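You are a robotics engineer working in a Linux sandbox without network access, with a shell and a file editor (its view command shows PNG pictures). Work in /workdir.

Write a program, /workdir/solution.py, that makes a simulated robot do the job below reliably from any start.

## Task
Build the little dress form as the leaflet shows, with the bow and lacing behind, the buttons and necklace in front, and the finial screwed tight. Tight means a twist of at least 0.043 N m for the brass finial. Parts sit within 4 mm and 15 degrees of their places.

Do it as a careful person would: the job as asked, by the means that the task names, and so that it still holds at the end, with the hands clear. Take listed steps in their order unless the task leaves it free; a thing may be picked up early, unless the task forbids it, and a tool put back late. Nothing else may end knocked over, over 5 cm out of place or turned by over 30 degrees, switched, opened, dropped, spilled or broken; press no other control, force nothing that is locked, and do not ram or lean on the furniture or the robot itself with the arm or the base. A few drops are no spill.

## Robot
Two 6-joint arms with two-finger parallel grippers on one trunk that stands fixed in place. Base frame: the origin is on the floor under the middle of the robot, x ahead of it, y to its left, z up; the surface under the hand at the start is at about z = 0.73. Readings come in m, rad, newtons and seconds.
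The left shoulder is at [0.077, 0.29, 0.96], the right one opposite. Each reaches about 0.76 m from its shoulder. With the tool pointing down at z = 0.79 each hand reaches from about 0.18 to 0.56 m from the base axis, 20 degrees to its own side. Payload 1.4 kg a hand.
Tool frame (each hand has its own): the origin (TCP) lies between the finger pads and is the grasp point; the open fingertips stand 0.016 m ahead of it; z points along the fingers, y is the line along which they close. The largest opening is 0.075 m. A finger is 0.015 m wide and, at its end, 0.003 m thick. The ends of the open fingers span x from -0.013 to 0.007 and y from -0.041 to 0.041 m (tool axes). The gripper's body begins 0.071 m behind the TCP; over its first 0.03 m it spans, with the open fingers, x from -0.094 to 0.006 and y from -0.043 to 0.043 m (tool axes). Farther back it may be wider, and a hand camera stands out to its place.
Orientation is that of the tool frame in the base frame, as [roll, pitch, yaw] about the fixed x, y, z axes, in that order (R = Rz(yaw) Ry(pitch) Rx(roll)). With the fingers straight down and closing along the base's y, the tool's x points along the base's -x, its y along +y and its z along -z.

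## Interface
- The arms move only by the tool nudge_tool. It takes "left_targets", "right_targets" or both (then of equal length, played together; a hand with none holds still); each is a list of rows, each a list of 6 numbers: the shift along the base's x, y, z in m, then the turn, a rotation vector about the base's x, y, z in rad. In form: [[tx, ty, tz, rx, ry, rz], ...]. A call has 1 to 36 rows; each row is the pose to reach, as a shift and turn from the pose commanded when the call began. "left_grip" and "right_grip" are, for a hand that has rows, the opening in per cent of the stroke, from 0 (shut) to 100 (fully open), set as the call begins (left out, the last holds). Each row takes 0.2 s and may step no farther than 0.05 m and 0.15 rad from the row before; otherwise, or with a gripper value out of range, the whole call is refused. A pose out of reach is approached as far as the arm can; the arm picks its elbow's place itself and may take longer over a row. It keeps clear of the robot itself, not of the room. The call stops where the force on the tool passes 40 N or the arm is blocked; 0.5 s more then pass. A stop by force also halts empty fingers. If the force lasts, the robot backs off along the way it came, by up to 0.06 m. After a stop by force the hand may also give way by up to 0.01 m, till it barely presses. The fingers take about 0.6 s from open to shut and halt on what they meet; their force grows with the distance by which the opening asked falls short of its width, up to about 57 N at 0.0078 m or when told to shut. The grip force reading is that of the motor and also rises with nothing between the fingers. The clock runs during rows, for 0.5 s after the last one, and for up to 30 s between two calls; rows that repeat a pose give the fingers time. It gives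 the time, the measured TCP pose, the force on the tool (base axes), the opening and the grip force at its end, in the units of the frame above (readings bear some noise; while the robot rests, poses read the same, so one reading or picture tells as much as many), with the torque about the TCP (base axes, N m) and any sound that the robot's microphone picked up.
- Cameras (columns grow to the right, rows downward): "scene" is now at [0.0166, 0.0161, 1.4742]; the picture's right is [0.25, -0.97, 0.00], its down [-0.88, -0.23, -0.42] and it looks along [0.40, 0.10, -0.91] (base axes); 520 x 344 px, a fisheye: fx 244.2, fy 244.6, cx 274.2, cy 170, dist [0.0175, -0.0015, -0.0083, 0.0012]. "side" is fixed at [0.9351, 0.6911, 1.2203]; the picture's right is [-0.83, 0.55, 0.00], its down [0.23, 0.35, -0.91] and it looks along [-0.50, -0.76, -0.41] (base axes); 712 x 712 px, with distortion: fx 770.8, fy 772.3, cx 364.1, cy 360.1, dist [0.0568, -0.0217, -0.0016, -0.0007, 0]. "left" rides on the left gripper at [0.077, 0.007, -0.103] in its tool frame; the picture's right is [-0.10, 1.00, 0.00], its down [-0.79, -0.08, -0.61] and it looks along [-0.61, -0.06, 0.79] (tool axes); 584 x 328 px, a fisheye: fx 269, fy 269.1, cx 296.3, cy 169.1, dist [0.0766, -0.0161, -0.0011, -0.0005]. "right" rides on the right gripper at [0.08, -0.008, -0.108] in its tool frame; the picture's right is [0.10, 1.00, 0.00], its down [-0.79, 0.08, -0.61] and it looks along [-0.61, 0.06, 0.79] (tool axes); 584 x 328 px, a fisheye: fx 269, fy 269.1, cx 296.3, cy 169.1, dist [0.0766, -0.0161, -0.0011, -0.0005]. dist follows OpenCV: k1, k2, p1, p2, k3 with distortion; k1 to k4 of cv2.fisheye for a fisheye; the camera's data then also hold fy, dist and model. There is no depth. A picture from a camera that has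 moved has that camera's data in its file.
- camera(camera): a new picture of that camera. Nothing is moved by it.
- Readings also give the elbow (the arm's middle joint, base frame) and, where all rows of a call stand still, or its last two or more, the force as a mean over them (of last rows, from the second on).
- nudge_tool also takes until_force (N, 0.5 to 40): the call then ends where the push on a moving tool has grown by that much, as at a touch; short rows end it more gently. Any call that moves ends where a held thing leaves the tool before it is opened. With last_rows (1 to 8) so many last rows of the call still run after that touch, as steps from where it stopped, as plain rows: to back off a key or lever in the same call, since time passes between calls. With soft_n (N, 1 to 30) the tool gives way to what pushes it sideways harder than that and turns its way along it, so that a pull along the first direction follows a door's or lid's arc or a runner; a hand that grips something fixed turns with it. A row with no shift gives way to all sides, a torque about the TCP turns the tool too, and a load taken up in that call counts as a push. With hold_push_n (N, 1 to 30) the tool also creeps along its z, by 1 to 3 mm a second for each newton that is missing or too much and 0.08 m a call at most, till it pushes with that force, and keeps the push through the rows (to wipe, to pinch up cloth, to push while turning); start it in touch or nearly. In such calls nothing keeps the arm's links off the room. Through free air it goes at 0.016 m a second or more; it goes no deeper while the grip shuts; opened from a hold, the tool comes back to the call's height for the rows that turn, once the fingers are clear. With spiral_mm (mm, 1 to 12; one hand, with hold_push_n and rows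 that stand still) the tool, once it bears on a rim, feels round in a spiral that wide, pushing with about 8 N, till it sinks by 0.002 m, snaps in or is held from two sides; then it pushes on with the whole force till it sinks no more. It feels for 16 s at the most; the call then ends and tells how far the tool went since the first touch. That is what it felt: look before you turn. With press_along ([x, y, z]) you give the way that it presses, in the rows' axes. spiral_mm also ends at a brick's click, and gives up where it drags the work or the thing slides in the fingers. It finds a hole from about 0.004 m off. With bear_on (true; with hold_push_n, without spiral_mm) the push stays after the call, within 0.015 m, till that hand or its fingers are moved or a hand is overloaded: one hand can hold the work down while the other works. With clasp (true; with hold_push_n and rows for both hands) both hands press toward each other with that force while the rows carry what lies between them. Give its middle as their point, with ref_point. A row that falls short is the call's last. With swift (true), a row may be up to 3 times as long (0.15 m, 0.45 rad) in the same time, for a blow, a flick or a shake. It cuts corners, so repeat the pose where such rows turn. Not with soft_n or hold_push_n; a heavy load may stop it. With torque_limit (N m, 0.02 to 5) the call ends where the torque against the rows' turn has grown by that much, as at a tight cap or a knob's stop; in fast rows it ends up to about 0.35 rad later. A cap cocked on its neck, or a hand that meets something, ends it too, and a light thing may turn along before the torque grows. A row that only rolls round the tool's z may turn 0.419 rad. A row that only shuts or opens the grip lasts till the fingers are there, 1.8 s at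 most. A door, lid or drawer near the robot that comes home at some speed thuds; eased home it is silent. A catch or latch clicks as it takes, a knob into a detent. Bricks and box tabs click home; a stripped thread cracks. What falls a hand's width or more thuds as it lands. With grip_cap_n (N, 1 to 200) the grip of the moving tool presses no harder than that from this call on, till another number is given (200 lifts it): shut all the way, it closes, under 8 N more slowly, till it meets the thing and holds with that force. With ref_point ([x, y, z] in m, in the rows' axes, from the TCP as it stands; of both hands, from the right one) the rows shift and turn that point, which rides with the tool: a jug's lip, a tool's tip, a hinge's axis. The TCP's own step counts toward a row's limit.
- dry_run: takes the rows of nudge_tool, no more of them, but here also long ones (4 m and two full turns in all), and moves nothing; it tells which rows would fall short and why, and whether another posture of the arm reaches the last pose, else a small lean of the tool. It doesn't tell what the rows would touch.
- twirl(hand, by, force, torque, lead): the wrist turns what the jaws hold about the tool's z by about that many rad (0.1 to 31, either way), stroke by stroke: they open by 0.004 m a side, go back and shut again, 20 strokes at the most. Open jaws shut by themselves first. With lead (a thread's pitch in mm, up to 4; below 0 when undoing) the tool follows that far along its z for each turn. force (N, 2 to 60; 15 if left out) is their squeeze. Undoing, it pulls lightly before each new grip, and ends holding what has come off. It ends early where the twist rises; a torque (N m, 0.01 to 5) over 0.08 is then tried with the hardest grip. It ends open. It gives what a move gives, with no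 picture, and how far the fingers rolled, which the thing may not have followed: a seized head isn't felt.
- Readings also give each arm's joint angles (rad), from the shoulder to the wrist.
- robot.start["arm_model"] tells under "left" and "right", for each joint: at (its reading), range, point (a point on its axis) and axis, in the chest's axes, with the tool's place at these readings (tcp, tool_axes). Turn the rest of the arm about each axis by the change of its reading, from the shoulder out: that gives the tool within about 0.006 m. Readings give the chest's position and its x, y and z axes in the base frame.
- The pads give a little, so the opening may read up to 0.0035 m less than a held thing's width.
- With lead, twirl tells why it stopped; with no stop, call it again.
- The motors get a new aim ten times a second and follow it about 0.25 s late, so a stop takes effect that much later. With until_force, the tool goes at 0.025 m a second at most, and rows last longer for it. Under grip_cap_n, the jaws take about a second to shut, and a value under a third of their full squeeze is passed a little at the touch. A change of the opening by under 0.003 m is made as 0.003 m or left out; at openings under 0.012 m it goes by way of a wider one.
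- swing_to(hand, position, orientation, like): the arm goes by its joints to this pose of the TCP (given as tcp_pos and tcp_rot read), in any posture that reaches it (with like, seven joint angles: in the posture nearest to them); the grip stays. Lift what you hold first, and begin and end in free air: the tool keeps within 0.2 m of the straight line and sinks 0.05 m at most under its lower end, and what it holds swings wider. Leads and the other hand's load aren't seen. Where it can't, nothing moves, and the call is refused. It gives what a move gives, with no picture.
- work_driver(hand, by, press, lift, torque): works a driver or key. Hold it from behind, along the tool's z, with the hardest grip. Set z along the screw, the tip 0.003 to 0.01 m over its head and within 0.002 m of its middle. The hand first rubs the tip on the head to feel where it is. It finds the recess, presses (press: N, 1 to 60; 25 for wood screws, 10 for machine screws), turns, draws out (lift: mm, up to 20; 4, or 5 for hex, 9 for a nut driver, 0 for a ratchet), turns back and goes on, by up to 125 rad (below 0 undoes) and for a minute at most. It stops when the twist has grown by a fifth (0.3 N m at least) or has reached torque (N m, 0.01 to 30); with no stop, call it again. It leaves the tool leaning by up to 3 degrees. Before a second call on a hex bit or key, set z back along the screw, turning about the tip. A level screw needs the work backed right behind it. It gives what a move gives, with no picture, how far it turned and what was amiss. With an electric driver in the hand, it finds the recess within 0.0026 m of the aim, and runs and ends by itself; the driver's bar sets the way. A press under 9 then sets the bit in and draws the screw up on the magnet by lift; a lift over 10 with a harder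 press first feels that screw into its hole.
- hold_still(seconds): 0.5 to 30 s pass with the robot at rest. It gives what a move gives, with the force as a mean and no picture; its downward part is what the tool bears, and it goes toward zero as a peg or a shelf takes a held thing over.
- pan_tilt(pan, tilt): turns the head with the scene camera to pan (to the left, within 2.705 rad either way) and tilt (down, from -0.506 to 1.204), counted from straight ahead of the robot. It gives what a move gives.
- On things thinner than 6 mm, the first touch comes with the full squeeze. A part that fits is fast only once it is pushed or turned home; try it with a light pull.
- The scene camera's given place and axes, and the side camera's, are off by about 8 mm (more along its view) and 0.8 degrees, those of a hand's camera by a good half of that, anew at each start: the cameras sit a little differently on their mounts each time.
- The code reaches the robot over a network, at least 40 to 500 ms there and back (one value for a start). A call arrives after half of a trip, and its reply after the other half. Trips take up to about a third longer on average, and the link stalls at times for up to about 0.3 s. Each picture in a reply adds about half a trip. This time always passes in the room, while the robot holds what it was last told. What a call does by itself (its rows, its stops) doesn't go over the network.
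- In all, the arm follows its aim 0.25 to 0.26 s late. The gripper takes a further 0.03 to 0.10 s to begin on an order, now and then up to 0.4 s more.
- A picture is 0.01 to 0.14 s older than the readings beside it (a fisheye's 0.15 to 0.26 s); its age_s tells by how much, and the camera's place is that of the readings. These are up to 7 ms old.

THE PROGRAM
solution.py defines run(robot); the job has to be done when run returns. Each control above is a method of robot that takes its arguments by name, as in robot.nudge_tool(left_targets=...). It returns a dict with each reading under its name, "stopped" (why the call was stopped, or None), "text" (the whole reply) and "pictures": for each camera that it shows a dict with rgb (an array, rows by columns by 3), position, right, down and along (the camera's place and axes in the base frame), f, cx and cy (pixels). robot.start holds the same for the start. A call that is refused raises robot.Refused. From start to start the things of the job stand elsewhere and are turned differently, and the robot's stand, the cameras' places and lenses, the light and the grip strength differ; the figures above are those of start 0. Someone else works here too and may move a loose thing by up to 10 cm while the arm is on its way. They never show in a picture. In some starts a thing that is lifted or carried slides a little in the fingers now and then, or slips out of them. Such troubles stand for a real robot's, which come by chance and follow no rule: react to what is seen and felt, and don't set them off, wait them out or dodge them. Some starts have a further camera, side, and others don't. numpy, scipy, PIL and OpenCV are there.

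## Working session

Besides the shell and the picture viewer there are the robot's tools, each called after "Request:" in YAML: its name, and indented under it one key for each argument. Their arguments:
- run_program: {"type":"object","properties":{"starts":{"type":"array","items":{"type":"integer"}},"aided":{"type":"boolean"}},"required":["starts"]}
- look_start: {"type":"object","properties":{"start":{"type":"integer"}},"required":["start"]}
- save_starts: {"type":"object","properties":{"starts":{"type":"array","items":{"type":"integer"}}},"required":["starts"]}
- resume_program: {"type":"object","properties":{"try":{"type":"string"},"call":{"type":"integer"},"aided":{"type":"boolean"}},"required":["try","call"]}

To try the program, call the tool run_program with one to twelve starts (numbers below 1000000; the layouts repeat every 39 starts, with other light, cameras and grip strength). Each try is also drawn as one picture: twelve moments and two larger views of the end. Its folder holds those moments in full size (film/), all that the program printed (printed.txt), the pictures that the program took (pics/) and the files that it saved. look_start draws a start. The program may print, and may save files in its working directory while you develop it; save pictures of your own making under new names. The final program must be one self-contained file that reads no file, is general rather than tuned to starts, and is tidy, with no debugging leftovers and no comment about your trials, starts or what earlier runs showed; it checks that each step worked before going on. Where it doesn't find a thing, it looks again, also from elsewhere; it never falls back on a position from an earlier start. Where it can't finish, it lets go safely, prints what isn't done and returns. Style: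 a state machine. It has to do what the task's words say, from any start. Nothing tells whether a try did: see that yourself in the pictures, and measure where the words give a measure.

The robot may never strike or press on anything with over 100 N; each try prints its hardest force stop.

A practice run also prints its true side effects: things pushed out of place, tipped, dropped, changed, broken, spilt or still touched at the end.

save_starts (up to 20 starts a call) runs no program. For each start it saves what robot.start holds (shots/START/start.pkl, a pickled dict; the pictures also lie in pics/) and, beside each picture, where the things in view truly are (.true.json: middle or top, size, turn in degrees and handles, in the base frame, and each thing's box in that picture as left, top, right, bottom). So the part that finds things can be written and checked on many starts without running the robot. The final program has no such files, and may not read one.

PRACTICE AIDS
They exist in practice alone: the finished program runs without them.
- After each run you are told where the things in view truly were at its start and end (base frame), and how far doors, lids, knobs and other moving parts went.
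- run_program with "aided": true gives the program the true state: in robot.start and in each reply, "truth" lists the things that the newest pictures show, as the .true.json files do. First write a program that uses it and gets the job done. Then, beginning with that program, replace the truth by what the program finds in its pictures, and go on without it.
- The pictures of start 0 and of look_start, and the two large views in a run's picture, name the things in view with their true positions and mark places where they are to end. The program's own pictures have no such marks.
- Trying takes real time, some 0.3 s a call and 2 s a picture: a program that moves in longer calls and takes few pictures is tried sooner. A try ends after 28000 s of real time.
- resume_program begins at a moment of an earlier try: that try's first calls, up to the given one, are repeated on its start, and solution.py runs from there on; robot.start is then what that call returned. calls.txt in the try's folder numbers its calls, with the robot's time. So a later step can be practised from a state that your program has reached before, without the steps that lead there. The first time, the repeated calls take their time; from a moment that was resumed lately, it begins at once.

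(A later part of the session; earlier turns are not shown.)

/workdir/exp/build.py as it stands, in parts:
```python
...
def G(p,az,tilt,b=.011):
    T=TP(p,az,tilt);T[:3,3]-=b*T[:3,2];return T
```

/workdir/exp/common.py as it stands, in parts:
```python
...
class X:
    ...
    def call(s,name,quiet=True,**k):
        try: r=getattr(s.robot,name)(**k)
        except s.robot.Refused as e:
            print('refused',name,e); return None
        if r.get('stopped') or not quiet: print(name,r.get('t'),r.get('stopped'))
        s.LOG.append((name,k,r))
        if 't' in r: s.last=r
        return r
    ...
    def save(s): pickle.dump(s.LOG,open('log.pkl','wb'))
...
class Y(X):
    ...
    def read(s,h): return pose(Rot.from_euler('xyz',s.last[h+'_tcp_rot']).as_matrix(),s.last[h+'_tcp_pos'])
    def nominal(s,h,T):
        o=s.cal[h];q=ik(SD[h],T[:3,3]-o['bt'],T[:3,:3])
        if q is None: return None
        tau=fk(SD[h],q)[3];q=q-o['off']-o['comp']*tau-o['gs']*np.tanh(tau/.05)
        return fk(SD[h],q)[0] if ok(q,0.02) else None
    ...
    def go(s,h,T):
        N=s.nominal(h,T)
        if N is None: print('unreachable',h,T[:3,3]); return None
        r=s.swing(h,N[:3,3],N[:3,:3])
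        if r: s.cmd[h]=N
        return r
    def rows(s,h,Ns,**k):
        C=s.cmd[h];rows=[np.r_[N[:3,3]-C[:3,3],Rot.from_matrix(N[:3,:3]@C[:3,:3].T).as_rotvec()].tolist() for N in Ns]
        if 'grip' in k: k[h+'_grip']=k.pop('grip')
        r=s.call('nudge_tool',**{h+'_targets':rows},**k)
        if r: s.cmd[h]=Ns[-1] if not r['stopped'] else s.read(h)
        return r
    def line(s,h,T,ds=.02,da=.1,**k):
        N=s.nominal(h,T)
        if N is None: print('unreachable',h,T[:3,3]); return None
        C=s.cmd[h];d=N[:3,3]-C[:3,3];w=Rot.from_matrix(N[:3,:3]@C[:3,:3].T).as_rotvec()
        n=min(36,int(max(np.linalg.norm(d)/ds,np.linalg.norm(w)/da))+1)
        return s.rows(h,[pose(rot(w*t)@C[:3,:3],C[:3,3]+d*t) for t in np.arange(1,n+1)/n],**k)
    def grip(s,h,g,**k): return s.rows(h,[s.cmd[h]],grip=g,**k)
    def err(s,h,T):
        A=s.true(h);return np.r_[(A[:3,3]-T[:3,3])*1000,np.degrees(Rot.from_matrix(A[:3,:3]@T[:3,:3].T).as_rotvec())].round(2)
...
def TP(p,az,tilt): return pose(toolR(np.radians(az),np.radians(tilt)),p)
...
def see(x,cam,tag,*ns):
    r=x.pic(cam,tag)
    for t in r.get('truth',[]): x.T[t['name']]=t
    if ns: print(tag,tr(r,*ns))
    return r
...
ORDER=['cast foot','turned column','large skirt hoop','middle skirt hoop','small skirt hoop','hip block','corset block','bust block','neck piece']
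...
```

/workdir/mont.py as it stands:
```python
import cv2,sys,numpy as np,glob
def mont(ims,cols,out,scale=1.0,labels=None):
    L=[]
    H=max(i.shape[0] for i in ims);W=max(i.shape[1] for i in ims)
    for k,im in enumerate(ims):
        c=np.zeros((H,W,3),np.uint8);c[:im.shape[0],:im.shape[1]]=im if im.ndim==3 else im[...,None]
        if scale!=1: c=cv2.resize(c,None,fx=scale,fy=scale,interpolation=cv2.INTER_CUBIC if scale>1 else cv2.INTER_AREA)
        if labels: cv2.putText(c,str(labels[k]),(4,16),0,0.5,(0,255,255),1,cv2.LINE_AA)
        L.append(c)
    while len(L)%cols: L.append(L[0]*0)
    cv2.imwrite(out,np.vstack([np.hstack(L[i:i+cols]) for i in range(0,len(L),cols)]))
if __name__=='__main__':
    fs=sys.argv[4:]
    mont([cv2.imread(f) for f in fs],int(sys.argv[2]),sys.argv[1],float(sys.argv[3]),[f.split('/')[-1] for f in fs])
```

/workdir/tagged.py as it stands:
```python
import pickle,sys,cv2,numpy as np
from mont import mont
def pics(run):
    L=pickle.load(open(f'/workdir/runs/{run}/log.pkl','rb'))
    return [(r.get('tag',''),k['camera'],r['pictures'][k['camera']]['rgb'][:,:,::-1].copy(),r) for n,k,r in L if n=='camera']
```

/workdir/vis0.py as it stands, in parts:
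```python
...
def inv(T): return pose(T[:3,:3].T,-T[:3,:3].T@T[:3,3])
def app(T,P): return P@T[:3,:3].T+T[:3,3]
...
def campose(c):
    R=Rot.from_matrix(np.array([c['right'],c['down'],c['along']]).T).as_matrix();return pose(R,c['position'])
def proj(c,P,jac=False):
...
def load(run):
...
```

Request:
run_program:
  starts: [2]
  aided: true

```text
start 2: the program ran to its end; ended at 273 s after 333 calls; force stops 0; side effects: df finial is still touched; picture: runs/018_start2/film.png
truly, at the start (base frame, m): cast foot middle [0.473, -0.045, 0.752], turned -135.0 degrees; turned column middle [0.463, 0.066, 0.759], turned -54.0 degrees; large skirt hoop middle [0.661, 0.041, 0.755], turned -120.0 degrees; middle skirt hoop middle [0.419, -0.235, 0.755], turned 97.0 degrees; small skirt hoop middle [0.541, 0.153, 0.755], turned -99.0 degrees; hip block middle [0.301, -0.132, 0.758], turned 25.0 degrees; corset block middle [0.585, -0.093, 0.76], turned -160.0 degrees; bust block middle [0.681, 0.248, 0.761], turned 167.0 degrees; neck piece middle [0.511, -0.162, 0.752], turned -125.0 degrees; brass finial middle [0.433, 0.02, 0.748], turned 156.0 degrees; teal project board middle [0.494, -0.067, 0.734], turned -135.0 degrees; dress form leaflet middle [0.686, -0.262, 0.863], turned -135.0 degrees
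truly, at the end (base frame, m): cast foot middle [0.473, -0.045, 0.752], turned -135.0 degrees; turned column middle [0.473, -0.046, 0.775], turned -46.0 degrees; large skirt hoop middle [0.473, -0.045, 0.801], turned -136.0 degrees; middle skirt hoop middle [0.474, -0.045, 0.823], turned 45.0 degrees; small skirt hoop middle [0.474, -0.045, 0.845], turned -135.0 degrees; hip block middle [0.477, -0.049, 0.87], turned -135.0 degrees; corset block middle [0.472, -0.043, 0.9], turned -136.0 degrees; bust block middle [0.472, -0.043, 0.933], turned -136.0 degrees; neck piece middle [0.474, -0.045, 0.958], turned -45.0 degrees; brass finial middle [0.473, -0.045, 0.984], turned 81.0 degrees; teal project board middle [0.494, -0.067, 0.734], turned -135.0 degrees; dress form leaflet middle [0.686, -0.262, 0.863], turned -135.0 degrees
', [0.477, -0.048, 0.883], -135.0, 0)]
nudge_tool 162.3 stopped in row 5 (right hand): the force on the tool changed by as much as was asked; the commanded pose now lies on the row's line, as far along as the tool got
   [ 0.   -1.88  7.91 -0.16  0.12 -0.39]
  released [('hip block', [0.477, -0.049, 0.87], -135.0, 0)]
corset block right 30 -135 0.39
  width 0.0082
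  lifted [('corset bl', [0.584, -0.092, 0.796], -161.0, 1)]
  before [('corset bl', [0.471, -0.044, 0.914], -136.0, 1)]
  before [('corset bl', [0.472, -0.044, 0.914], -136.0, 1)]
nudge_tool 187.2 stopped in row 9 (right hand): the force on the tool changed by as much as was asked; the commanded pose now lies on the row's line, as far along as the tool got
   [ 0.17 -0.21  1.73  0.1   0.03 -0.22]
  released [('corset bl', [0.472, -0.043, 0.9], -136.0, 0)]
bust block left 45 -135 0.34
  width 0.0082
  lifted [('bust bloc', [0.68, 0.251, 0.797], 167.0, 1)]
  before [('bust bloc', [0.496, 0.1, 0.774], -136.0, 1)]
nudge_tool 207.2 stopped in row 9 (left hand): the force on the tool changed by as much as was asked; the commanded pose now lies on the row's line, as far along as the tool got
   [-0.37 -0.12  2.75  0.04 -0.03 -0.13]
  released [('bust bloc', [0.496, 0.1, 0.761], -136.0, 0)]
bust block left 40 -135 0.36
  width 0.0082
  lifted [('bust bloc', [0.495, 0.102, 0.797], -136.0, 1)]
  before [('bust bloc', [0.47, -0.041, 0.945], -136.0, 1)]
  before [('bust bloc', [0.473, -0.044, 0.945], -136.0, 1)]
nudge_tool 228.6 stopped in row 8 (left hand): the force on the tool changed by as much as was asked; the commanded pose now lies on the row's line, as far along as the tool got
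   [-0.02  1.    3.03  0.21  0.3  -0.04]
  released [('bust bloc', [0.472, -0.043, 0.933], -136.0, 0)]
neck piece right 30 -45 0.39
  width 0.0218
  lifted [('neck piec', [0.512, -0.162, 0.79], -125.0, 1)]
  before [('neck piec', [0.475, -0.044, 0.971], -45.0, 1)]
  before [('neck piec', [0.472, -0.045, 0.971], -45.0, 1)]
   [ 1.96  0.84  0.11  0.15 -0.4   0.23]
  released [('neck piec', [0.474, -0.045, 0.958], -45.0, 0)]
s [('brass fin', [0.351, -0.055, 0.75], 61.0, 0)]
near [('brass fin', [0.351, -0.055, 0.75], 61.0, 0)]
at [('brass fin', [0.351, -0.055, 0.75], 61.0, 0)]
[ 0.46 -0.18  0.71 -0.01 -0.06 -0.31]
0.0167
held [('brass fin', [0.351, -0.055, 0.75], 61.0, 0)]
lifted [('brass fin', [0.351, -0.053, 1.009], 61.0, 0)]
over [('neck piec', [0.474, -0.045, 0.958], -45.0, 0), ('brass fin', [0.473, -0.045, 0.984], 81.0, 1)]
```

```bash
cd /workdir; tail -1 runs/018_start2/calls.txt; cat > solution.py <<'EOF'
import sys; sys.path.insert(0,'/workdir/exp')
from build import *
def run(robot):
    x=Y(robot,'005_start2')
    try: body(x)
    finally: x.save()
def body(x):
    h='right'
    p=np.array([.4735,-.045,.963+.0095+.006]);x.cmd[h]=x.nominal(h,G([.473,-.045,.963+.0095+.012],90,40,.013))
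    def st(tag):
        r=x.last;t=see(x,h,tag);T=x.T;print(tag,x.err(h,x.want)[:3].round(1),r[h+'_ft_force'],r[h+'_wrist_torque'][2],[int(T[n]['yaw']) for n in ('cast foot','hip block','bust block','neck piece','brass finial')],T['neck piece']['centre'],T['brass finial']['centre'][2],T['neck piece']['tilt'])
    def sweep(a0,a1,**k):
        x.want=G(p,a1,40,.013)
        return x.rows(h,[x.nominal(h,G(p,a,40,.013)) for a in np.linspace(a0,a1,int(abs(a1-a0)/7)+2)[1:]],**k)
    x.line(h,G(p,90,40,.013),ds=.002)
    for k in range(24):
        sweep(90,-30);st(f'{k}')
        if abs(x.T['bust block']['yaw']+136)>10: break
        x.grip(h,35);p[2]-=.00033;sweep(-30,90);x.grip(h,0)
    x.call('hold_still',seconds=.5)
EOF
```

```text
333 273.4 s hold_still
```

Request:
resume_program:
  try: "018_start2"
  call: 333
  aided: true

```text
start 2: the program ran to its end; ended at 280 s after 4 calls; force stops 0; side effects: df finial is still touched; picture: runs/019_start2/film.png
truly, at the start (base frame, m): cast foot middle [0.473, -0.045, 0.752], turned -135.0 degrees; turned column middle [0.463, 0.066, 0.759], turned -54.0 degrees; large skirt hoop middle [0.661, 0.041, 0.755], turned -120.0 degrees; middle skirt hoop middle [0.419, -0.235, 0.755], turned 97.0 degrees; small skirt hoop middle [0.541, 0.153, 0.755], turned -99.0 degrees; hip block middle [0.301, -0.132, 0.758], turned 25.0 degrees; corset block middle [0.585, -0.093, 0.76], turned -160.0 degrees; bust block middle [0.681, 0.248, 0.761], turned 167.0 degrees; neck piece middle [0.511, -0.162, 0.752], turned -125.0 degrees; brass finial middle [0.433, 0.02, 0.748], turned 156.0 degrees; teal project board middle [0.494, -0.067, 0.734], turned -135.0 degrees; dress form leaflet middle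 [0.686, -0.262, 0.863], turned -135.0 degrees
truly, at the end (base frame, m): cast foot middle [0.473, -0.045, 0.752], turned -135.0 degrees; turned column middle [0.473, -0.046, 0.775], turned -47.0 degrees; large skirt hoop middle [0.473, -0.046, 0.801], turned -142.0 degrees; middle skirt hoop middle [0.473, -0.046, 0.823], turned 33.0 degrees; small skirt hoop middle [0.473, -0.046, 0.845], turned -152.0 degrees; hip block middle [0.475, -0.05, 0.87], turned -158.0 degrees; corset block middle [0.472, -0.042, 0.9], turned -163.0 degrees; bust block middle [0.472, -0.041, 0.933], turned -169.0 degrees; neck piece middle [0.472, -0.044, 0.959], turned -85.0 degrees; brass finial middle [0.472, -0.044, 0.98], turned -39.0 degrees; teal project board middle [0.494, -0.067, 0.734], turned -135.0 degrees; dress form leaflet middle [0.686, -0.262, 0.863], turned -135.0 degrees
0 [-0.8 -0.5 -0.5] [-4.4, -7.6, -3.0] 0.07 [-135, -158, -169, -85, -39] [0.472, -0.045, 0.959] 0.98 0
```

```bash
cd /workdir; tail -1 runs/019_start2/calls.txt; python - <<'EOF'
s=open('/workdir/solution.py').read()
s=s.replace("x.cmd[h]=x.nominal(h,G([.473,-.045,.963+.0095+.012],90,40,.013))","x.cmd[h]=x.nominal(h,G(p,-30,40,.013));see(x,'side','s')")
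s=s[:s.index("    x.line(h,G(p,90")]+"""    for k in range(24):
        x.grip(h,35);p[2]-=.00033;sweep(-30,90);x.grip(h,0)
        sweep(90,-30);st(f'{k}')
        if abs(x.T['cast foot']['yaw']+135)>1 or x.T['neck piece']['tilt']>8: break
    see(x,'side','s');x.call('hold_still',seconds=.5)
"""
open('/workdir/solution.py','w').write(s)
EOF
```

```text
337 280.3 s hold_still
```

Request:
resume_program:
  try: "019_start2"
  call: 337
  aided: true

```text
start 2: the program ran to its end; ended at 483 s after 98 calls; force stops 0; side effects: df finial is still touched; picture: runs/020_start2/film.png
truly, at the start (base frame, m): cast foot middle [0.473, -0.045, 0.752], turned -135.0 degrees; turned column middle [0.463, 0.066, 0.759], turned -54.0 degrees; large skirt hoop middle [0.661, 0.041, 0.755], turned -120.0 degrees; middle skirt hoop middle [0.419, -0.235, 0.755], turned 97.0 degrees; small skirt hoop middle [0.541, 0.153, 0.755], turned -99.0 degrees; hip block middle [0.301, -0.132, 0.758], turned 25.0 degrees; corset block middle [0.585, -0.093, 0.76], turned -160.0 degrees; bust block middle [0.681, 0.248, 0.761], turned 167.0 degrees; neck piece middle [0.511, -0.162, 0.752], turned -125.0 degrees; brass finial middle [0.433, 0.02, 0.748], turned 156.0 degrees; teal project board middle [0.494, -0.067, 0.734], turned -135.0 degrees; dress form leaflet middle [0.686, -0.262, 0.863], turned -135.0 degrees
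truly, at the end (base frame, m): cast foot middle [0.472, -0.045, 0.752], turned -143.0 degrees; turned column middle [0.472, -0.045, 0.775], turned -65.0 degrees; large skirt hoop middle [0.472, -0.045, 0.801], turned -168.0 degrees; middle skirt hoop middle [0.472, -0.045, 0.823], turned 2.0 degrees; small skirt hoop middle [0.472, -0.045, 0.845], turned 171.0 degrees; hip block middle [0.47, -0.049, 0.87], turned 160.0 degrees; corset block middle [0.473, -0.042, 0.9], turned 148.0 degrees; bust block middle [0.474, -0.042, 0.933], turned 137.0 degrees; neck piece middle [0.472, -0.044, 0.958], turned -148.0 degrees; brass finial middle [0.471, -0.044, 0.973], turned -22.0 degrees; teal project board middle [0.494, -0.067, 0.734], turned -135.0 degrees; dress form leaflet middle [0.686, -0.262, 0.863], turned -135.0 degrees
0 [ 0.2 -1.   0.2] [-6.2, -7.0, -0.3] 0.06 [-135, -158, -169, -85, -156] [0.472, -0.044, 0.958] 0.978 0
1 [ 0.1 -1.3  0.1] [-5.4, -7.1, 0.2] 0.07 [-136, -159, -170, -86, 86] [0.472, -0.045, 0.958] 0.978 0
2 [-0.1 -1.3  0.4] [-5.4, -5.9, 0.8] 0.03 [-136, -159, -170, -86, -33] [0.472, -0.044, 0.958] 0.978 1
3 [-0.  -1.3  0.1] [-3.3, -4.9, -0.1] 0.04 [-136, -159, -170, -86, -151] [0.472, -0.044, 0.958] 0.978 1
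4 [-1.3 -0.1 -0.9] [-5.8, -6.1, 0.3] 0.08 [-136, -160, -171, -87, 91] [0.47, -0.043, 0.959] 0.978 0
5 [ 0.  -1.1 -0.1] [-4.5, -5.5, -0.5] 0.06 [-136, -160, -171, -87, -24] [0.472, -0.044, 0.958] 0.977 1
6 [-0.8 -0.7 -0.2] [-5.8, -8.0, 0.0] 0.07 [-136, -160, -171, -87, -143] [0.471, -0.044, 0.958] 0.977 1
7 [ 0.4 -1.4  0.4] [-1.5, -3.8, 0.0] 0.06 [-136, -161, -172, -87, 100] [0.472, -0.044, 0.958] 0.976 1
8 [-0.8 -0.4 -0.1] [-6.7, -7.2, 0.1] 0.06 [-136, -161, -172, -88, -19] [0.471, -0.044, 0.958] 0.976 1
9 [ 0.1 -1.3  0.3] [-4.4, -6.5, 0.2] 0.08 [-136, -161, -172, -88, -137] [0.473, -0.045, 0.958] 0.975 1
10 [-0.2 -1.8  0.2] [-5.1, -7.4, 0.3] 0.02 [-136, -161, -172, -88, 104] [0.472, -0.044, 0.958] 0.975 1
11 [ 0.  -0.9 -0.1] [-4.0, -4.2, 0.3] 0.09 [-136, -161, -172, -88, -14] [0.472, -0.044, 0.958] 0.975 1
12 [ 0.3 -1.2 -0.3] [-5.3, -5.7, -0.9] 0.02 [-136, -161, -172, -89, -132] [0.472, -0.045, 0.958] 0.974 1
13 [-0.2 -1.  -0.4] [-5.8, -6.6, 0.3] 0.1 [-136, -162, -173, -89, 109] [0.472, -0.044, 0.958] 0.974 0
14 [ 0.4 -1.5 -0.4] [-4.3, -6.2, 0.7] 0.03 [-136, -162, -173, -89, -9] [0.472, -0.045, 0.958] 0.974 1
15 [-0.1 -1.3 -0.7] [-5.6, -6.8, 0.2] 0.02 [-136, -162, -173, -89, -127] [0.472, -0.044, 0.958] 0.973 1
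16 [ 0.1 -1.5 -0.3] [-5.6, -6.1, 0.0] 0.09 [-136, -162, -173, -89, 114] [0.472, -0.045, 0.958] 0.973 1
17 [-0.  -1.  -0.4] [-5.4, -7.1, 0.1] 0.19 [-136, 174, 154, -130, -4] [0.471, -0.044, 0.958] 0.973 0
18 [-0.4 -1.  -0.6] [-5.8, -6.5, -0.2] 0.28 [-143, 160, 137, -149, -22] [0.472, -0.044, 0.958] 0.973 0
```

```bash
cd /workdir; sed -n '418,436p' runs/020_start2/calls.txt | tr '\n' ';'; python - <<'EOF'
import pickle
L=pickle.load(open('/workdir/runs/020_start2/log.pkl','rb'))
for n,k,r in L:
    t=[l for l in r.get('text','').split('\n') if not any(l.startswith(a) for a in ('t:','left','right','chest','head'))]
    if t and n!='camera': print(n,r.get('t'),t)
print([(i+337,n,k.get('right_grip'),r.get('tag')) for i,(n,k,r) in enumerate(L)][-16:])
EOF
```

```text
418 449.9 s camera;419 450.9 s nudge_tool;420 455.1 s nudge_tool;421 456.1 s nudge_tool;422 460.4 s nudge_tool;423 460.5 s camera;424 461.5 s nudge_tool;425 465.8 s nudge_tool;426 466.8 s nudge_tool;427 471.0 s nudge_tool;428 471.1 s camera;429 472.1 s nudge_tool;430 476.4 s nudge_tool;431 477.4 s nudge_tool;432 481.7 s nudge_tool;433 481.8 s camera;434 481.9 s camera;435 483.1 s hold_still;[(420, 'nudge_tool', None, None), (421, 'nudge_tool', 0, None), (422, 'nudge_tool', None, None), (423, 'camera', None, '16'), (424, 'nudge_tool', 35, None), (425, 'nudge_tool', None, None), (426, 'nudge_tool', 0, None), (427, 'nudge_tool', None, None), (428, 'camera', None, '17'), (429, 'nudge_tool', 35, None), (430, 'nudge_tool', None, None), (431, 'nudge_tool', 0, None), (432, 'nudge_tool', None, None), (433, 'camera', None, '18'), (434, 'camera', None, 's'), (435, 'hold_still', None, None)]
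```

```bash
cd /workdir; cat > solution.py <<'EOF'
import sys; sys.path.insert(0,'/workdir/exp')
from build import *
def run(robot):
    x=Y(robot,'005_start2')
    try: body(x)
    finally: x.save()
def body(x):
    h='right'
    p=np.array([.4735,-.045,.963+.0095+.006-18*.00033]);x.cmd[h]=x.nominal(h,G(p,90,40,.013));see(x,'side','s')
    Y0=dict(zip(ORDER,(-135,-45,-135,45,-135,-135,-135,-135,-45)))
    def st(tag,cam=h):
        tq=np.mean([x.call('hold_still',seconds=.5)[h+'_wrist_torque'][2] for _ in range(4)])
        r=x.last;t=see(x,cam,tag);T=x.T;print(tag,r[h+'_finger_force'],r[h+'_width'],round(tq,3),[int((T[n]['yaw']-Y0[n]+180)%360-180) for n in ORDER],'fin',T['brass finial']['yaw'],'rel',(T['brass finial']['yaw']-T['neck piece']['yaw'])%360,T['neck piece']['centre'],T['neck piece']['tilt'])
    def sweep(a0,a1,**k):
        return x.rows(h,[x.nominal(h,G(p,a,40,.013)) for a in np.linspace(a0,a1,int(abs(a1-a0)/7)+2)[1:]],**k)
    for cap in (8,14,20,30,45):
        x.grip(h,0,grip_cap_n=cap);x.grip(h,0);sweep(90,-30);st(f'cap {cap}')
        x.grip(h,35);st('   open');sweep(-30,90)
    sweep(90,-30);x.grip(h,0,grip_cap_n=20);x.grip(h,0);a=-30
    for d in (40,30,30,30,-30,-20,20):
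        if a+d>100: x.grip(h,35);sweep(a,a-90);a-=90;x.grip(h,0);x.grip(h,0)
        sweep(a,a+d);a+=d;st(f'back {d}')
    x.grip(h,35);st('   open')
EOF
```

```text
(no output)
```

Request:
resume_program:
  try: "020_start2"
  call: 425
  aided: true

```text
start 2: the program ran to its end; ended at 625 s after 127 calls; force stops 0; side effects: none; picture: runs/021_start2/film.png
truly, at the start (base frame, m): cast foot middle [0.473, -0.045, 0.752], turned -135.0 degrees; turned column middle [0.463, 0.066, 0.759], turned -54.0 degrees; large skirt hoop middle [0.661, 0.041, 0.755], turned -120.0 degrees; middle skirt hoop middle [0.419, -0.235, 0.755], turned 97.0 degrees; small skirt hoop middle [0.541, 0.153, 0.755], turned -99.0 degrees; hip block middle [0.301, -0.132, 0.758], turned 25.0 degrees; corset block middle [0.585, -0.093, 0.76], turned -160.0 degrees; bust block middle [0.681, 0.248, 0.761], turned 167.0 degrees; neck piece middle [0.511, -0.162, 0.752], turned -125.0 degrees; brass finial middle [0.433, 0.02, 0.748], turned 156.0 degrees; teal project board middle [0.494, -0.067, 0.734], turned -135.0 degrees; dress form leaflet middle [0.686, -0.262, 0.863], turned -135.0 degrees
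truly, at the end (base frame, m): cast foot middle [0.469, -0.042, 0.752], turned -168.0 degrees; turned column middle [0.469, -0.042, 0.775], turned -73.0 degrees; large skirt hoop middle [0.469, -0.042, 0.801], turned -159.0 degrees; middle skirt hoop middle [0.469, -0.042, 0.823], turned 24.0 degrees; small skirt hoop middle [0.47, -0.042, 0.845], turned -156.0 degrees; hip block middle [0.472, -0.047, 0.87], turned -156.0 degrees; corset block middle [0.468, -0.04, 0.9], turned -156.0 degrees; bust block middle [0.468, -0.04, 0.933], turned -155.0 degrees; neck piece middle [0.47, -0.043, 0.958], turned -62.0 degrees; brass finial middle [0.47, -0.043, 0.973], turned 156.0 degrees; teal project board middle [0.494, -0.067, 0.734], turned -135.0 degrees; dress form leaflet middle [0.686, -0.262, 0.863], turned -135.0 degrees
cap 8 5.4 0.017 0.065 [-1, -8, -16, -22, -28, -35, -41, -48, -57] fin 25.0 rel 127.0 [0.473, -0.044, 0.959] 0
   open 0.1 0.0269 -0.002 [-1, -7, -12, -17, -23, -28, -33, -39, -42] fin 39.0 rel 126.0 [0.473, -0.045, 0.958] 0
cap 14 9.7 0.0167 0.06 [-1, -8, -16, -22, -29, -35, -42, -49, -58] fin 23.0 rel 126.0 [0.473, -0.045, 0.958] 1
   open 0.0 0.0269 0.01 [-1, -7, -12, -17, -23, -28, -34, -39, -44] fin 37.0 rel 126.0 [0.473, -0.045, 0.958] 0
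nudge_tool 515.6 stopped in row 18 (right hand): the held thing left the tool; the commanded pose is now the measured one
cap 20 19.8 0.0 0.025 [-1, 1, 6, 1, -3, -8, -13, -15, -16] fin 65.0 rel 126.0 [0.486, -0.05, 0.958] 5
   open 0.0 0.0258 0.018 [-1, 1, 5, 1, -3, -8, -12, -15, -16] fin 65.0 rel 126.0 [0.474, -0.046, 0.958] 0
cap 30 26.6 0.0163 0.213 [-33, -44, -57, -67, -77, -88, -99, -110, -124] fin -43.0 rel 126.0 [0.469, -0.041, 0.958] 1
   open 0.0 0.0265 0.042 [-33, -27, -21, -16, -10, -11, -6, -5, -9] fin 72.0 rel 126.0 [0.469, -0.042, 0.958] 0
cap 45 42.3 0.016 0.22 [-33, -45, -57, -67, -78, -89, -100, -111, -125] fin -44.0 rel 126.0 [0.472, -0.045, 0.958] 2
   open 0.0 0.0262 0.07 [-33, -28, -22, -17, -14, -14, -16, -19, -25] fin 57.0 rel 127.0 [0.488, -0.04, 0.958] 10
back 40 16.4 0.0167 -0.073 [-33, -27, -21, -15, -10, -4, 2, 8, 16] fin 97.0 rel 126.0 [0.469, -0.043, 0.958] 0
back 30 16.2 0.0167 -0.06 [-33, -27, -21, -16, -10, -5, 1, 6, 12] fin 127.0 rel 160.0 [0.469, -0.046, 0.958] 0
back 30 16.3 0.0167 -0.035 [-33, -28, -22, -17, -11, -6, 0, 5, 10] fin 157.0 rel 192.0 [0.471, -0.048, 0.959] 0
back 30 16.3 0.0167 -0.002 [-33, -28, -22, -17, -12, -6, -1, 5, 9] fin -173.0 rel 223.0 [0.474, -0.049, 0.959] 0
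back -30 16.2 0.0167 0.042 [-33, -28, -23, -19, -16, -16, -16, -17, -20] fin 157.0 rel 222.0 [0.472, -0.049, 0.958] 0
back -20 16.4 0.0167 0.045 [-33, -28, -24, -21, -22, -23, -26, -32, -36] fin 137.0 rel 218.0 [0.47, -0.048, 0.958] 0
back 20 16.7 0.0167 -0.015 [-33, -28, -24, -21, -21, -21, -21, -20, -16] fin 157.0 rel 218.0 [0.471, -0.048, 0.959] 0
   open 0.1 0.0265 0.0 [-33, -28, -24, -21, -21, -21, -21, -20, -17] fin 156.0 rel 218.0 [0.47, -0.043, 0.958] 0
```

```bash
cd /workdir
cat > solution.py <<'EOF'
import sys; sys.path.insert(0,'/workdir/exp')
from build import *
def run(robot):
    x=Y(robot,'005_start2')
    try: body(x)
    finally: x.save()
def body(x):
    h='right'
    p=np.array([.4735,-.045,.963+.0095+.006-18*.00033]);x.cmd[h]=x.nominal(h,G(p,90,40,.013));see(x,'side','s')
    Y0=dict(zip(ORDER,(-135,-45,-135,45,-135,-135,-135,-135,-45)))
    x.go('left',TP([.42,.11,.93],-70,35))
    def st(tag,cam='left'):
        t0=x.last[h+'_wrist_torque'][2]
        tq=np.mean([x.call('hold_still',seconds=.5)[h+'_wrist_torque'][2] for _ in range(5)])
        r=x.last;t=see(x,cam,tag);T=x.T;print(tag,r[h+'_width'],t0,round(tq,3),[int((T[n]['yaw']-Y0[n]+180)%360-180) for n in ORDER],'rel',(T['brass finial']['yaw']-T['neck piece']['yaw'])%360,T['neck piece']['centre'][:2])
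    def sweep(a0,a1,**k):
        return x.rows(h,[x.nominal(h,G(p,a,50,.010)) for a in np.linspace(a0,a1,int(abs(a1-a0)/7)+2)[1:]],**k)
    p[2]-=.001
    x.line(h,G(p,100,50,.010));x.grip(h,0);a=100
    for d in (-50,-20,-10,-10,-10,-10,-10,-10,20,20):
        sweep(a,a+d);a+=d;st(f'turn {d}')
    x.grip(h,35);st('   open');x.grip(h,0)
    for d in (30,20,-20,10):
        sweep(a,a+d);a+=d;st(f'turn {d}')
    x.grip(h,35);st('   open')
EOF
python -c "
from tagged import *
P=pics('018_start2')[:16];mont([p[2] for p in P[0::2]],3,'/tmp/a.png',1.0,[p[0]+' '+p[1] for p in P[0::2]]);mont([p[2][40:440,250:700] for p in P[1::2]],4,'/tmp/b.png',1.0,[p[0]+' '+p[1] for p in P[1::2]])"
```

```text
(no output)
```

Request:
resume_program:
  try: "020_start2"
  call: 425
  aided: true

```text
start 2: the program ran to its end; ended at 579 s after 117 calls; force stops 0; side effects: none; picture: runs/022_start2/film.png
truly, at the start (base frame, m): cast foot middle [0.473, -0.045, 0.752], turned -135.0 degrees; turned column middle [0.463, 0.066, 0.759], turned -54.0 degrees; large skirt hoop middle [0.661, 0.041, 0.755], turned -120.0 degrees; middle skirt hoop middle [0.419, -0.235, 0.755], turned 97.0 degrees; small skirt hoop middle [0.541, 0.153, 0.755], turned -99.0 degrees; hip block middle [0.301, -0.132, 0.758], turned 25.0 degrees; corset block middle [0.585, -0.093, 0.76], turned -160.0 degrees; bust block middle [0.681, 0.248, 0.761], turned 167.0 degrees; neck piece middle [0.511, -0.162, 0.752], turned -125.0 degrees; brass finial middle [0.433, 0.02, 0.748], turned 156.0 degrees; teal project board middle [0.494, -0.067, 0.734], turned -135.0 degrees; dress form leaflet middle [0.686, -0.262, 0.863], turned -135.0 degrees
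truly, at the end (base frame, m): cast foot middle [0.473, -0.045, 0.752], turned -137.0 degrees; turned column middle [0.473, -0.045, 0.775], turned -52.0 degrees; large skirt hoop middle [0.473, -0.045, 0.801], turned -148.0 degrees; middle skirt hoop middle [0.473, -0.045, 0.823], turned 27.0 degrees; small skirt hoop middle [0.473, -0.045, 0.845], turned -154.0 degrees; hip block middle [0.475, -0.049, 0.87], turned -154.0 degrees; corset block middle [0.472, -0.042, 0.9], turned -149.0 degrees; bust block middle [0.471, -0.041, 0.933], turned -145.0 degrees; neck piece middle [0.473, -0.044, 0.958], turned -51.0 degrees; brass finial middle [0.473, -0.044, 0.973], turned 75.0 degrees; teal project board middle [0.494, -0.067, 0.734], turned -135.0 degrees; dress form leaflet middle [0.686, -0.262, 0.863], turned -135.0 degrees
turn -50 0.016 0.0 0.016 [-1, -5, -11, -16, -22, -27, -33, -38, -44] rel 155.0 [0.474, -0.045]
turn -20 0.016 0.08 0.062 [-1, -7, -13, -19, -25, -32, -38, -44, -52] rel 144.0 [0.473, -0.045]
turn -10 0.016 0.13 0.084 [-1, -8, -15, -21, -28, -35, -42, -48, -57] rel 139.0 [0.473, -0.045]
turn -10 0.016 0.15 0.106 [-1, -8, -16, -23, -30, -37, -45, -52, -62] rel 134.0 [0.473, -0.045]
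turn -10 0.016 0.17 0.136 [-1, -9, -17, -24, -32, -39, -47, -55, -65] rel 127.0 [0.472, -0.044]
turn -10 0.016 0.16 0.136 [-1, -10, -20, -28, -36, -44, -53, -62, -74] rel 126.0 [0.473, -0.044]
turn -10 0.016 0.17 0.16 [-1, -12, -23, -32, -41, -51, -61, -70, -84] rel 126.0 [0.472, -0.044]
turn -10 0.016 0.27 0.246 [-2, -13, -26, -36, -46, -57, -68, -79, -94] rel 126.0 [0.472, -0.044]
turn 20 0.016 0.02 0.066 [-2, -11, -21, -29, -37, -45, -54, -62, -74] rel 126.0 [0.472, -0.043]
turn 20 0.016 -0.04 0.006 [-2, -9, -16, -22, -28, -34, -40, -47, -55] rel 127.0 [0.473, -0.044]
   open 0.0262 -0.03 0.004 [-2, -8, -14, -19, -24, -29, -35, -40, -45] rel 126.0 [0.473, -0.045]
turn 30 0.0163 -0.03 -0.014 [-2, -7, -13, -18, -20, -19, -19, -20, -16] rel 126.0 [0.473, -0.044]
turn 20 0.0163 -0.07 -0.026 [-2, -7, -13, -18, -17, -12, -7, -1, 4] rel 126.0 [0.473, -0.045]
turn -20 0.0163 0.1 0.024 [-2, -7, -13, -18, -19, -19, -14, -10, -15] rel 126.0 [0.474, -0.043]
turn 10 0.0163 -0.08 -0.036 [-2, -7, -13, -18, -19, -19, -14, -10, -6] rel 126.0 [0.473, -0.044]
   open 0.0265 0.04 -0.016 [-2, -7, -13, -18, -19, -19, -14, -10, -6] rel 126.0 [0.473, -0.044]
```

View /tmp/a.png

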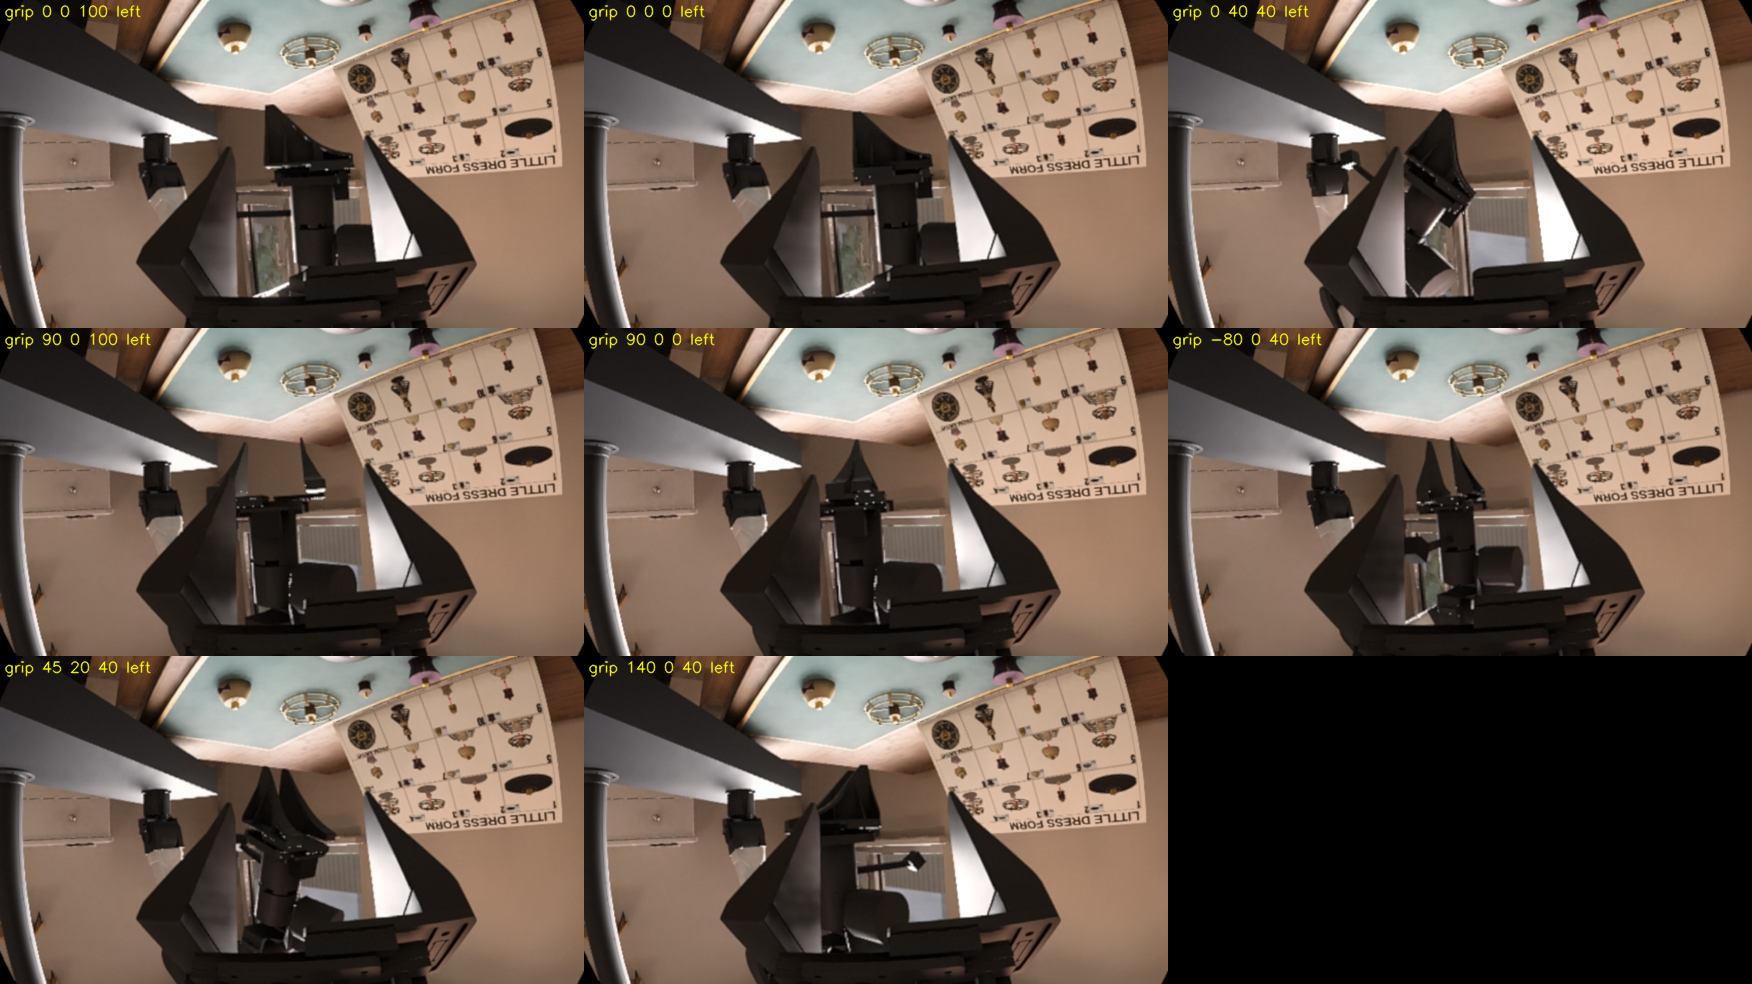

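View /tmp/b.png

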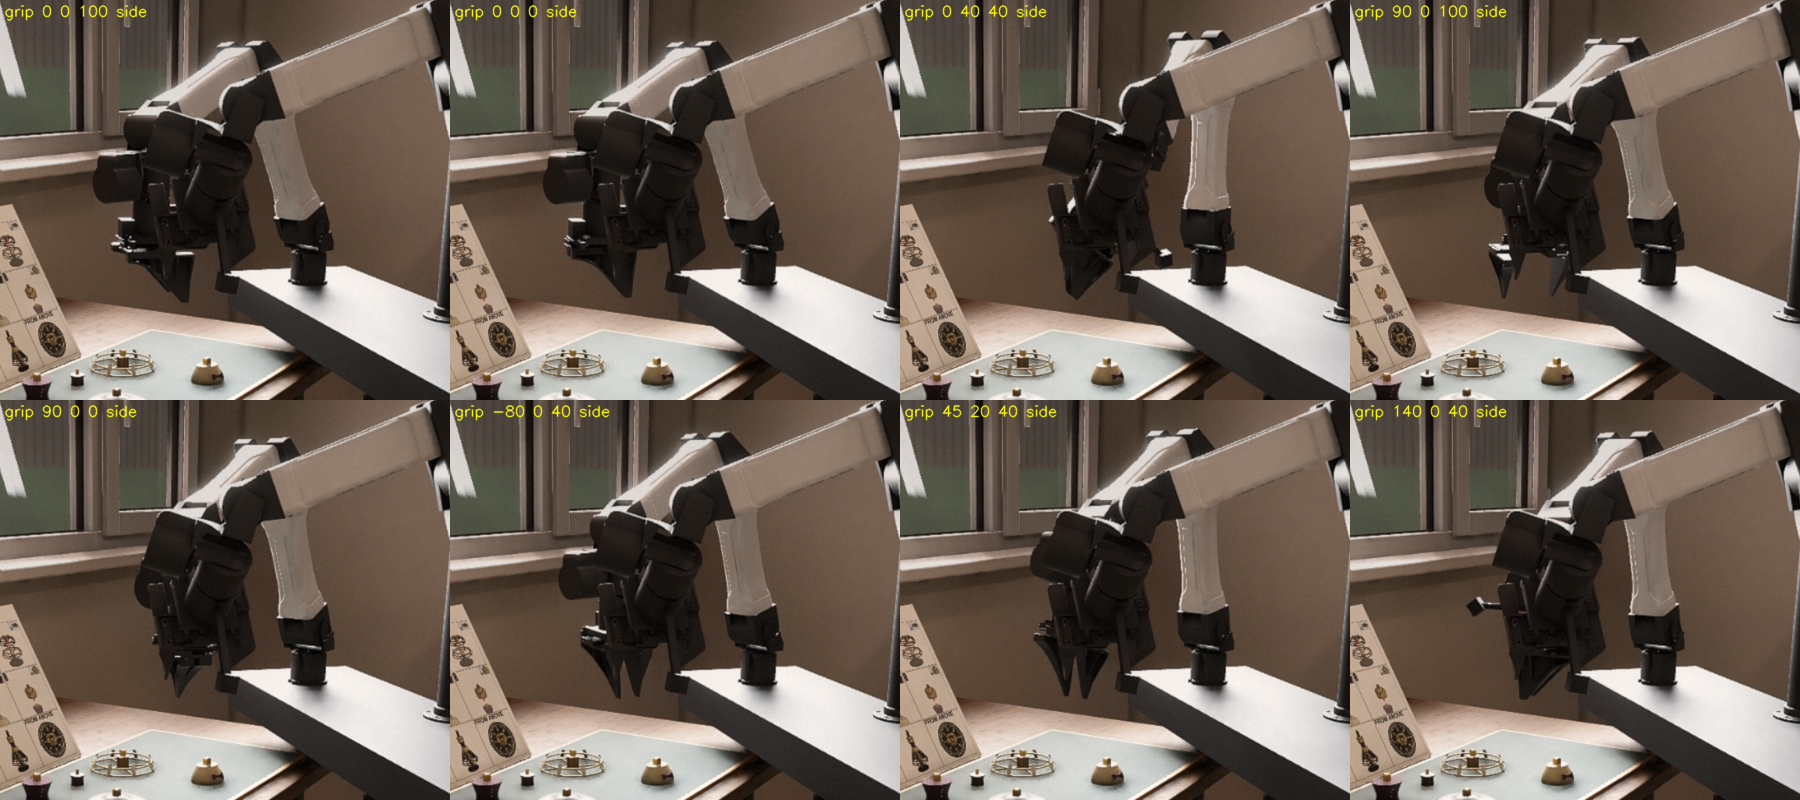

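```bash
cd /workdir
cat > /tmp/q.py <<'EOF'
import sys; sys.path.insert(0,'/workdir')
from tagged import *
from vis0 import *
out=[];lab=[]
for run in ('006_start2','018_start2'):
  for i,(tag,cam,im,r) in enumerate(pics(run)):
    if cam not in('left','right'): continue
    c=r['pictures'][cam]
    for t in r['truth']:
        if 'board' in t['name'] or 'leaf' in t['name']: continue
        P=app(inv(campose(c)),np.array(t['centre']));uv=proj(c,P)
        if P[2]>0 and 60<uv[0]<520 and 30<uv[1]<150: out.append((t['name'],np.linalg.norm(P),run,i,cam,uv,im))
import itertools
for k,ns in enumerate((('cast foot','turned column','neck piece','brass finial'),('hip block','corset block','bust block','small skirt hoop'))):
  ims=[];lab=[]
  for n in ns:
    L=sorted([o for o in out if o[0]==n and o[1]>.09],key=lambda o:o[1])[:18:3]
    for o in L:
        s=300/(269*{'cast foot':.13,'small skirt hoop':.12,'hip block':.09,'corset block':.09,'bust block':.09}.get(n,.07)/o[1])
        M=np.array([[-s,0,150+s*o[5][0]],[0,-s,150+s*o[5][1]]]);w=cv2.warpAffine(o[6],M,(300,300),flags=cv2.INTER_CUBIC)
        ims.append((255*(w/255)**.7).astype(np.uint8));lab.append(f'{o[2][:3]} {o[3]} {o[1]:.3f}')
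  mont(ims,6,f'/tmp/{"ab"[k]}.png',1,lab)
EOF
python /tmp/q.py
```

```text
(no output)
```

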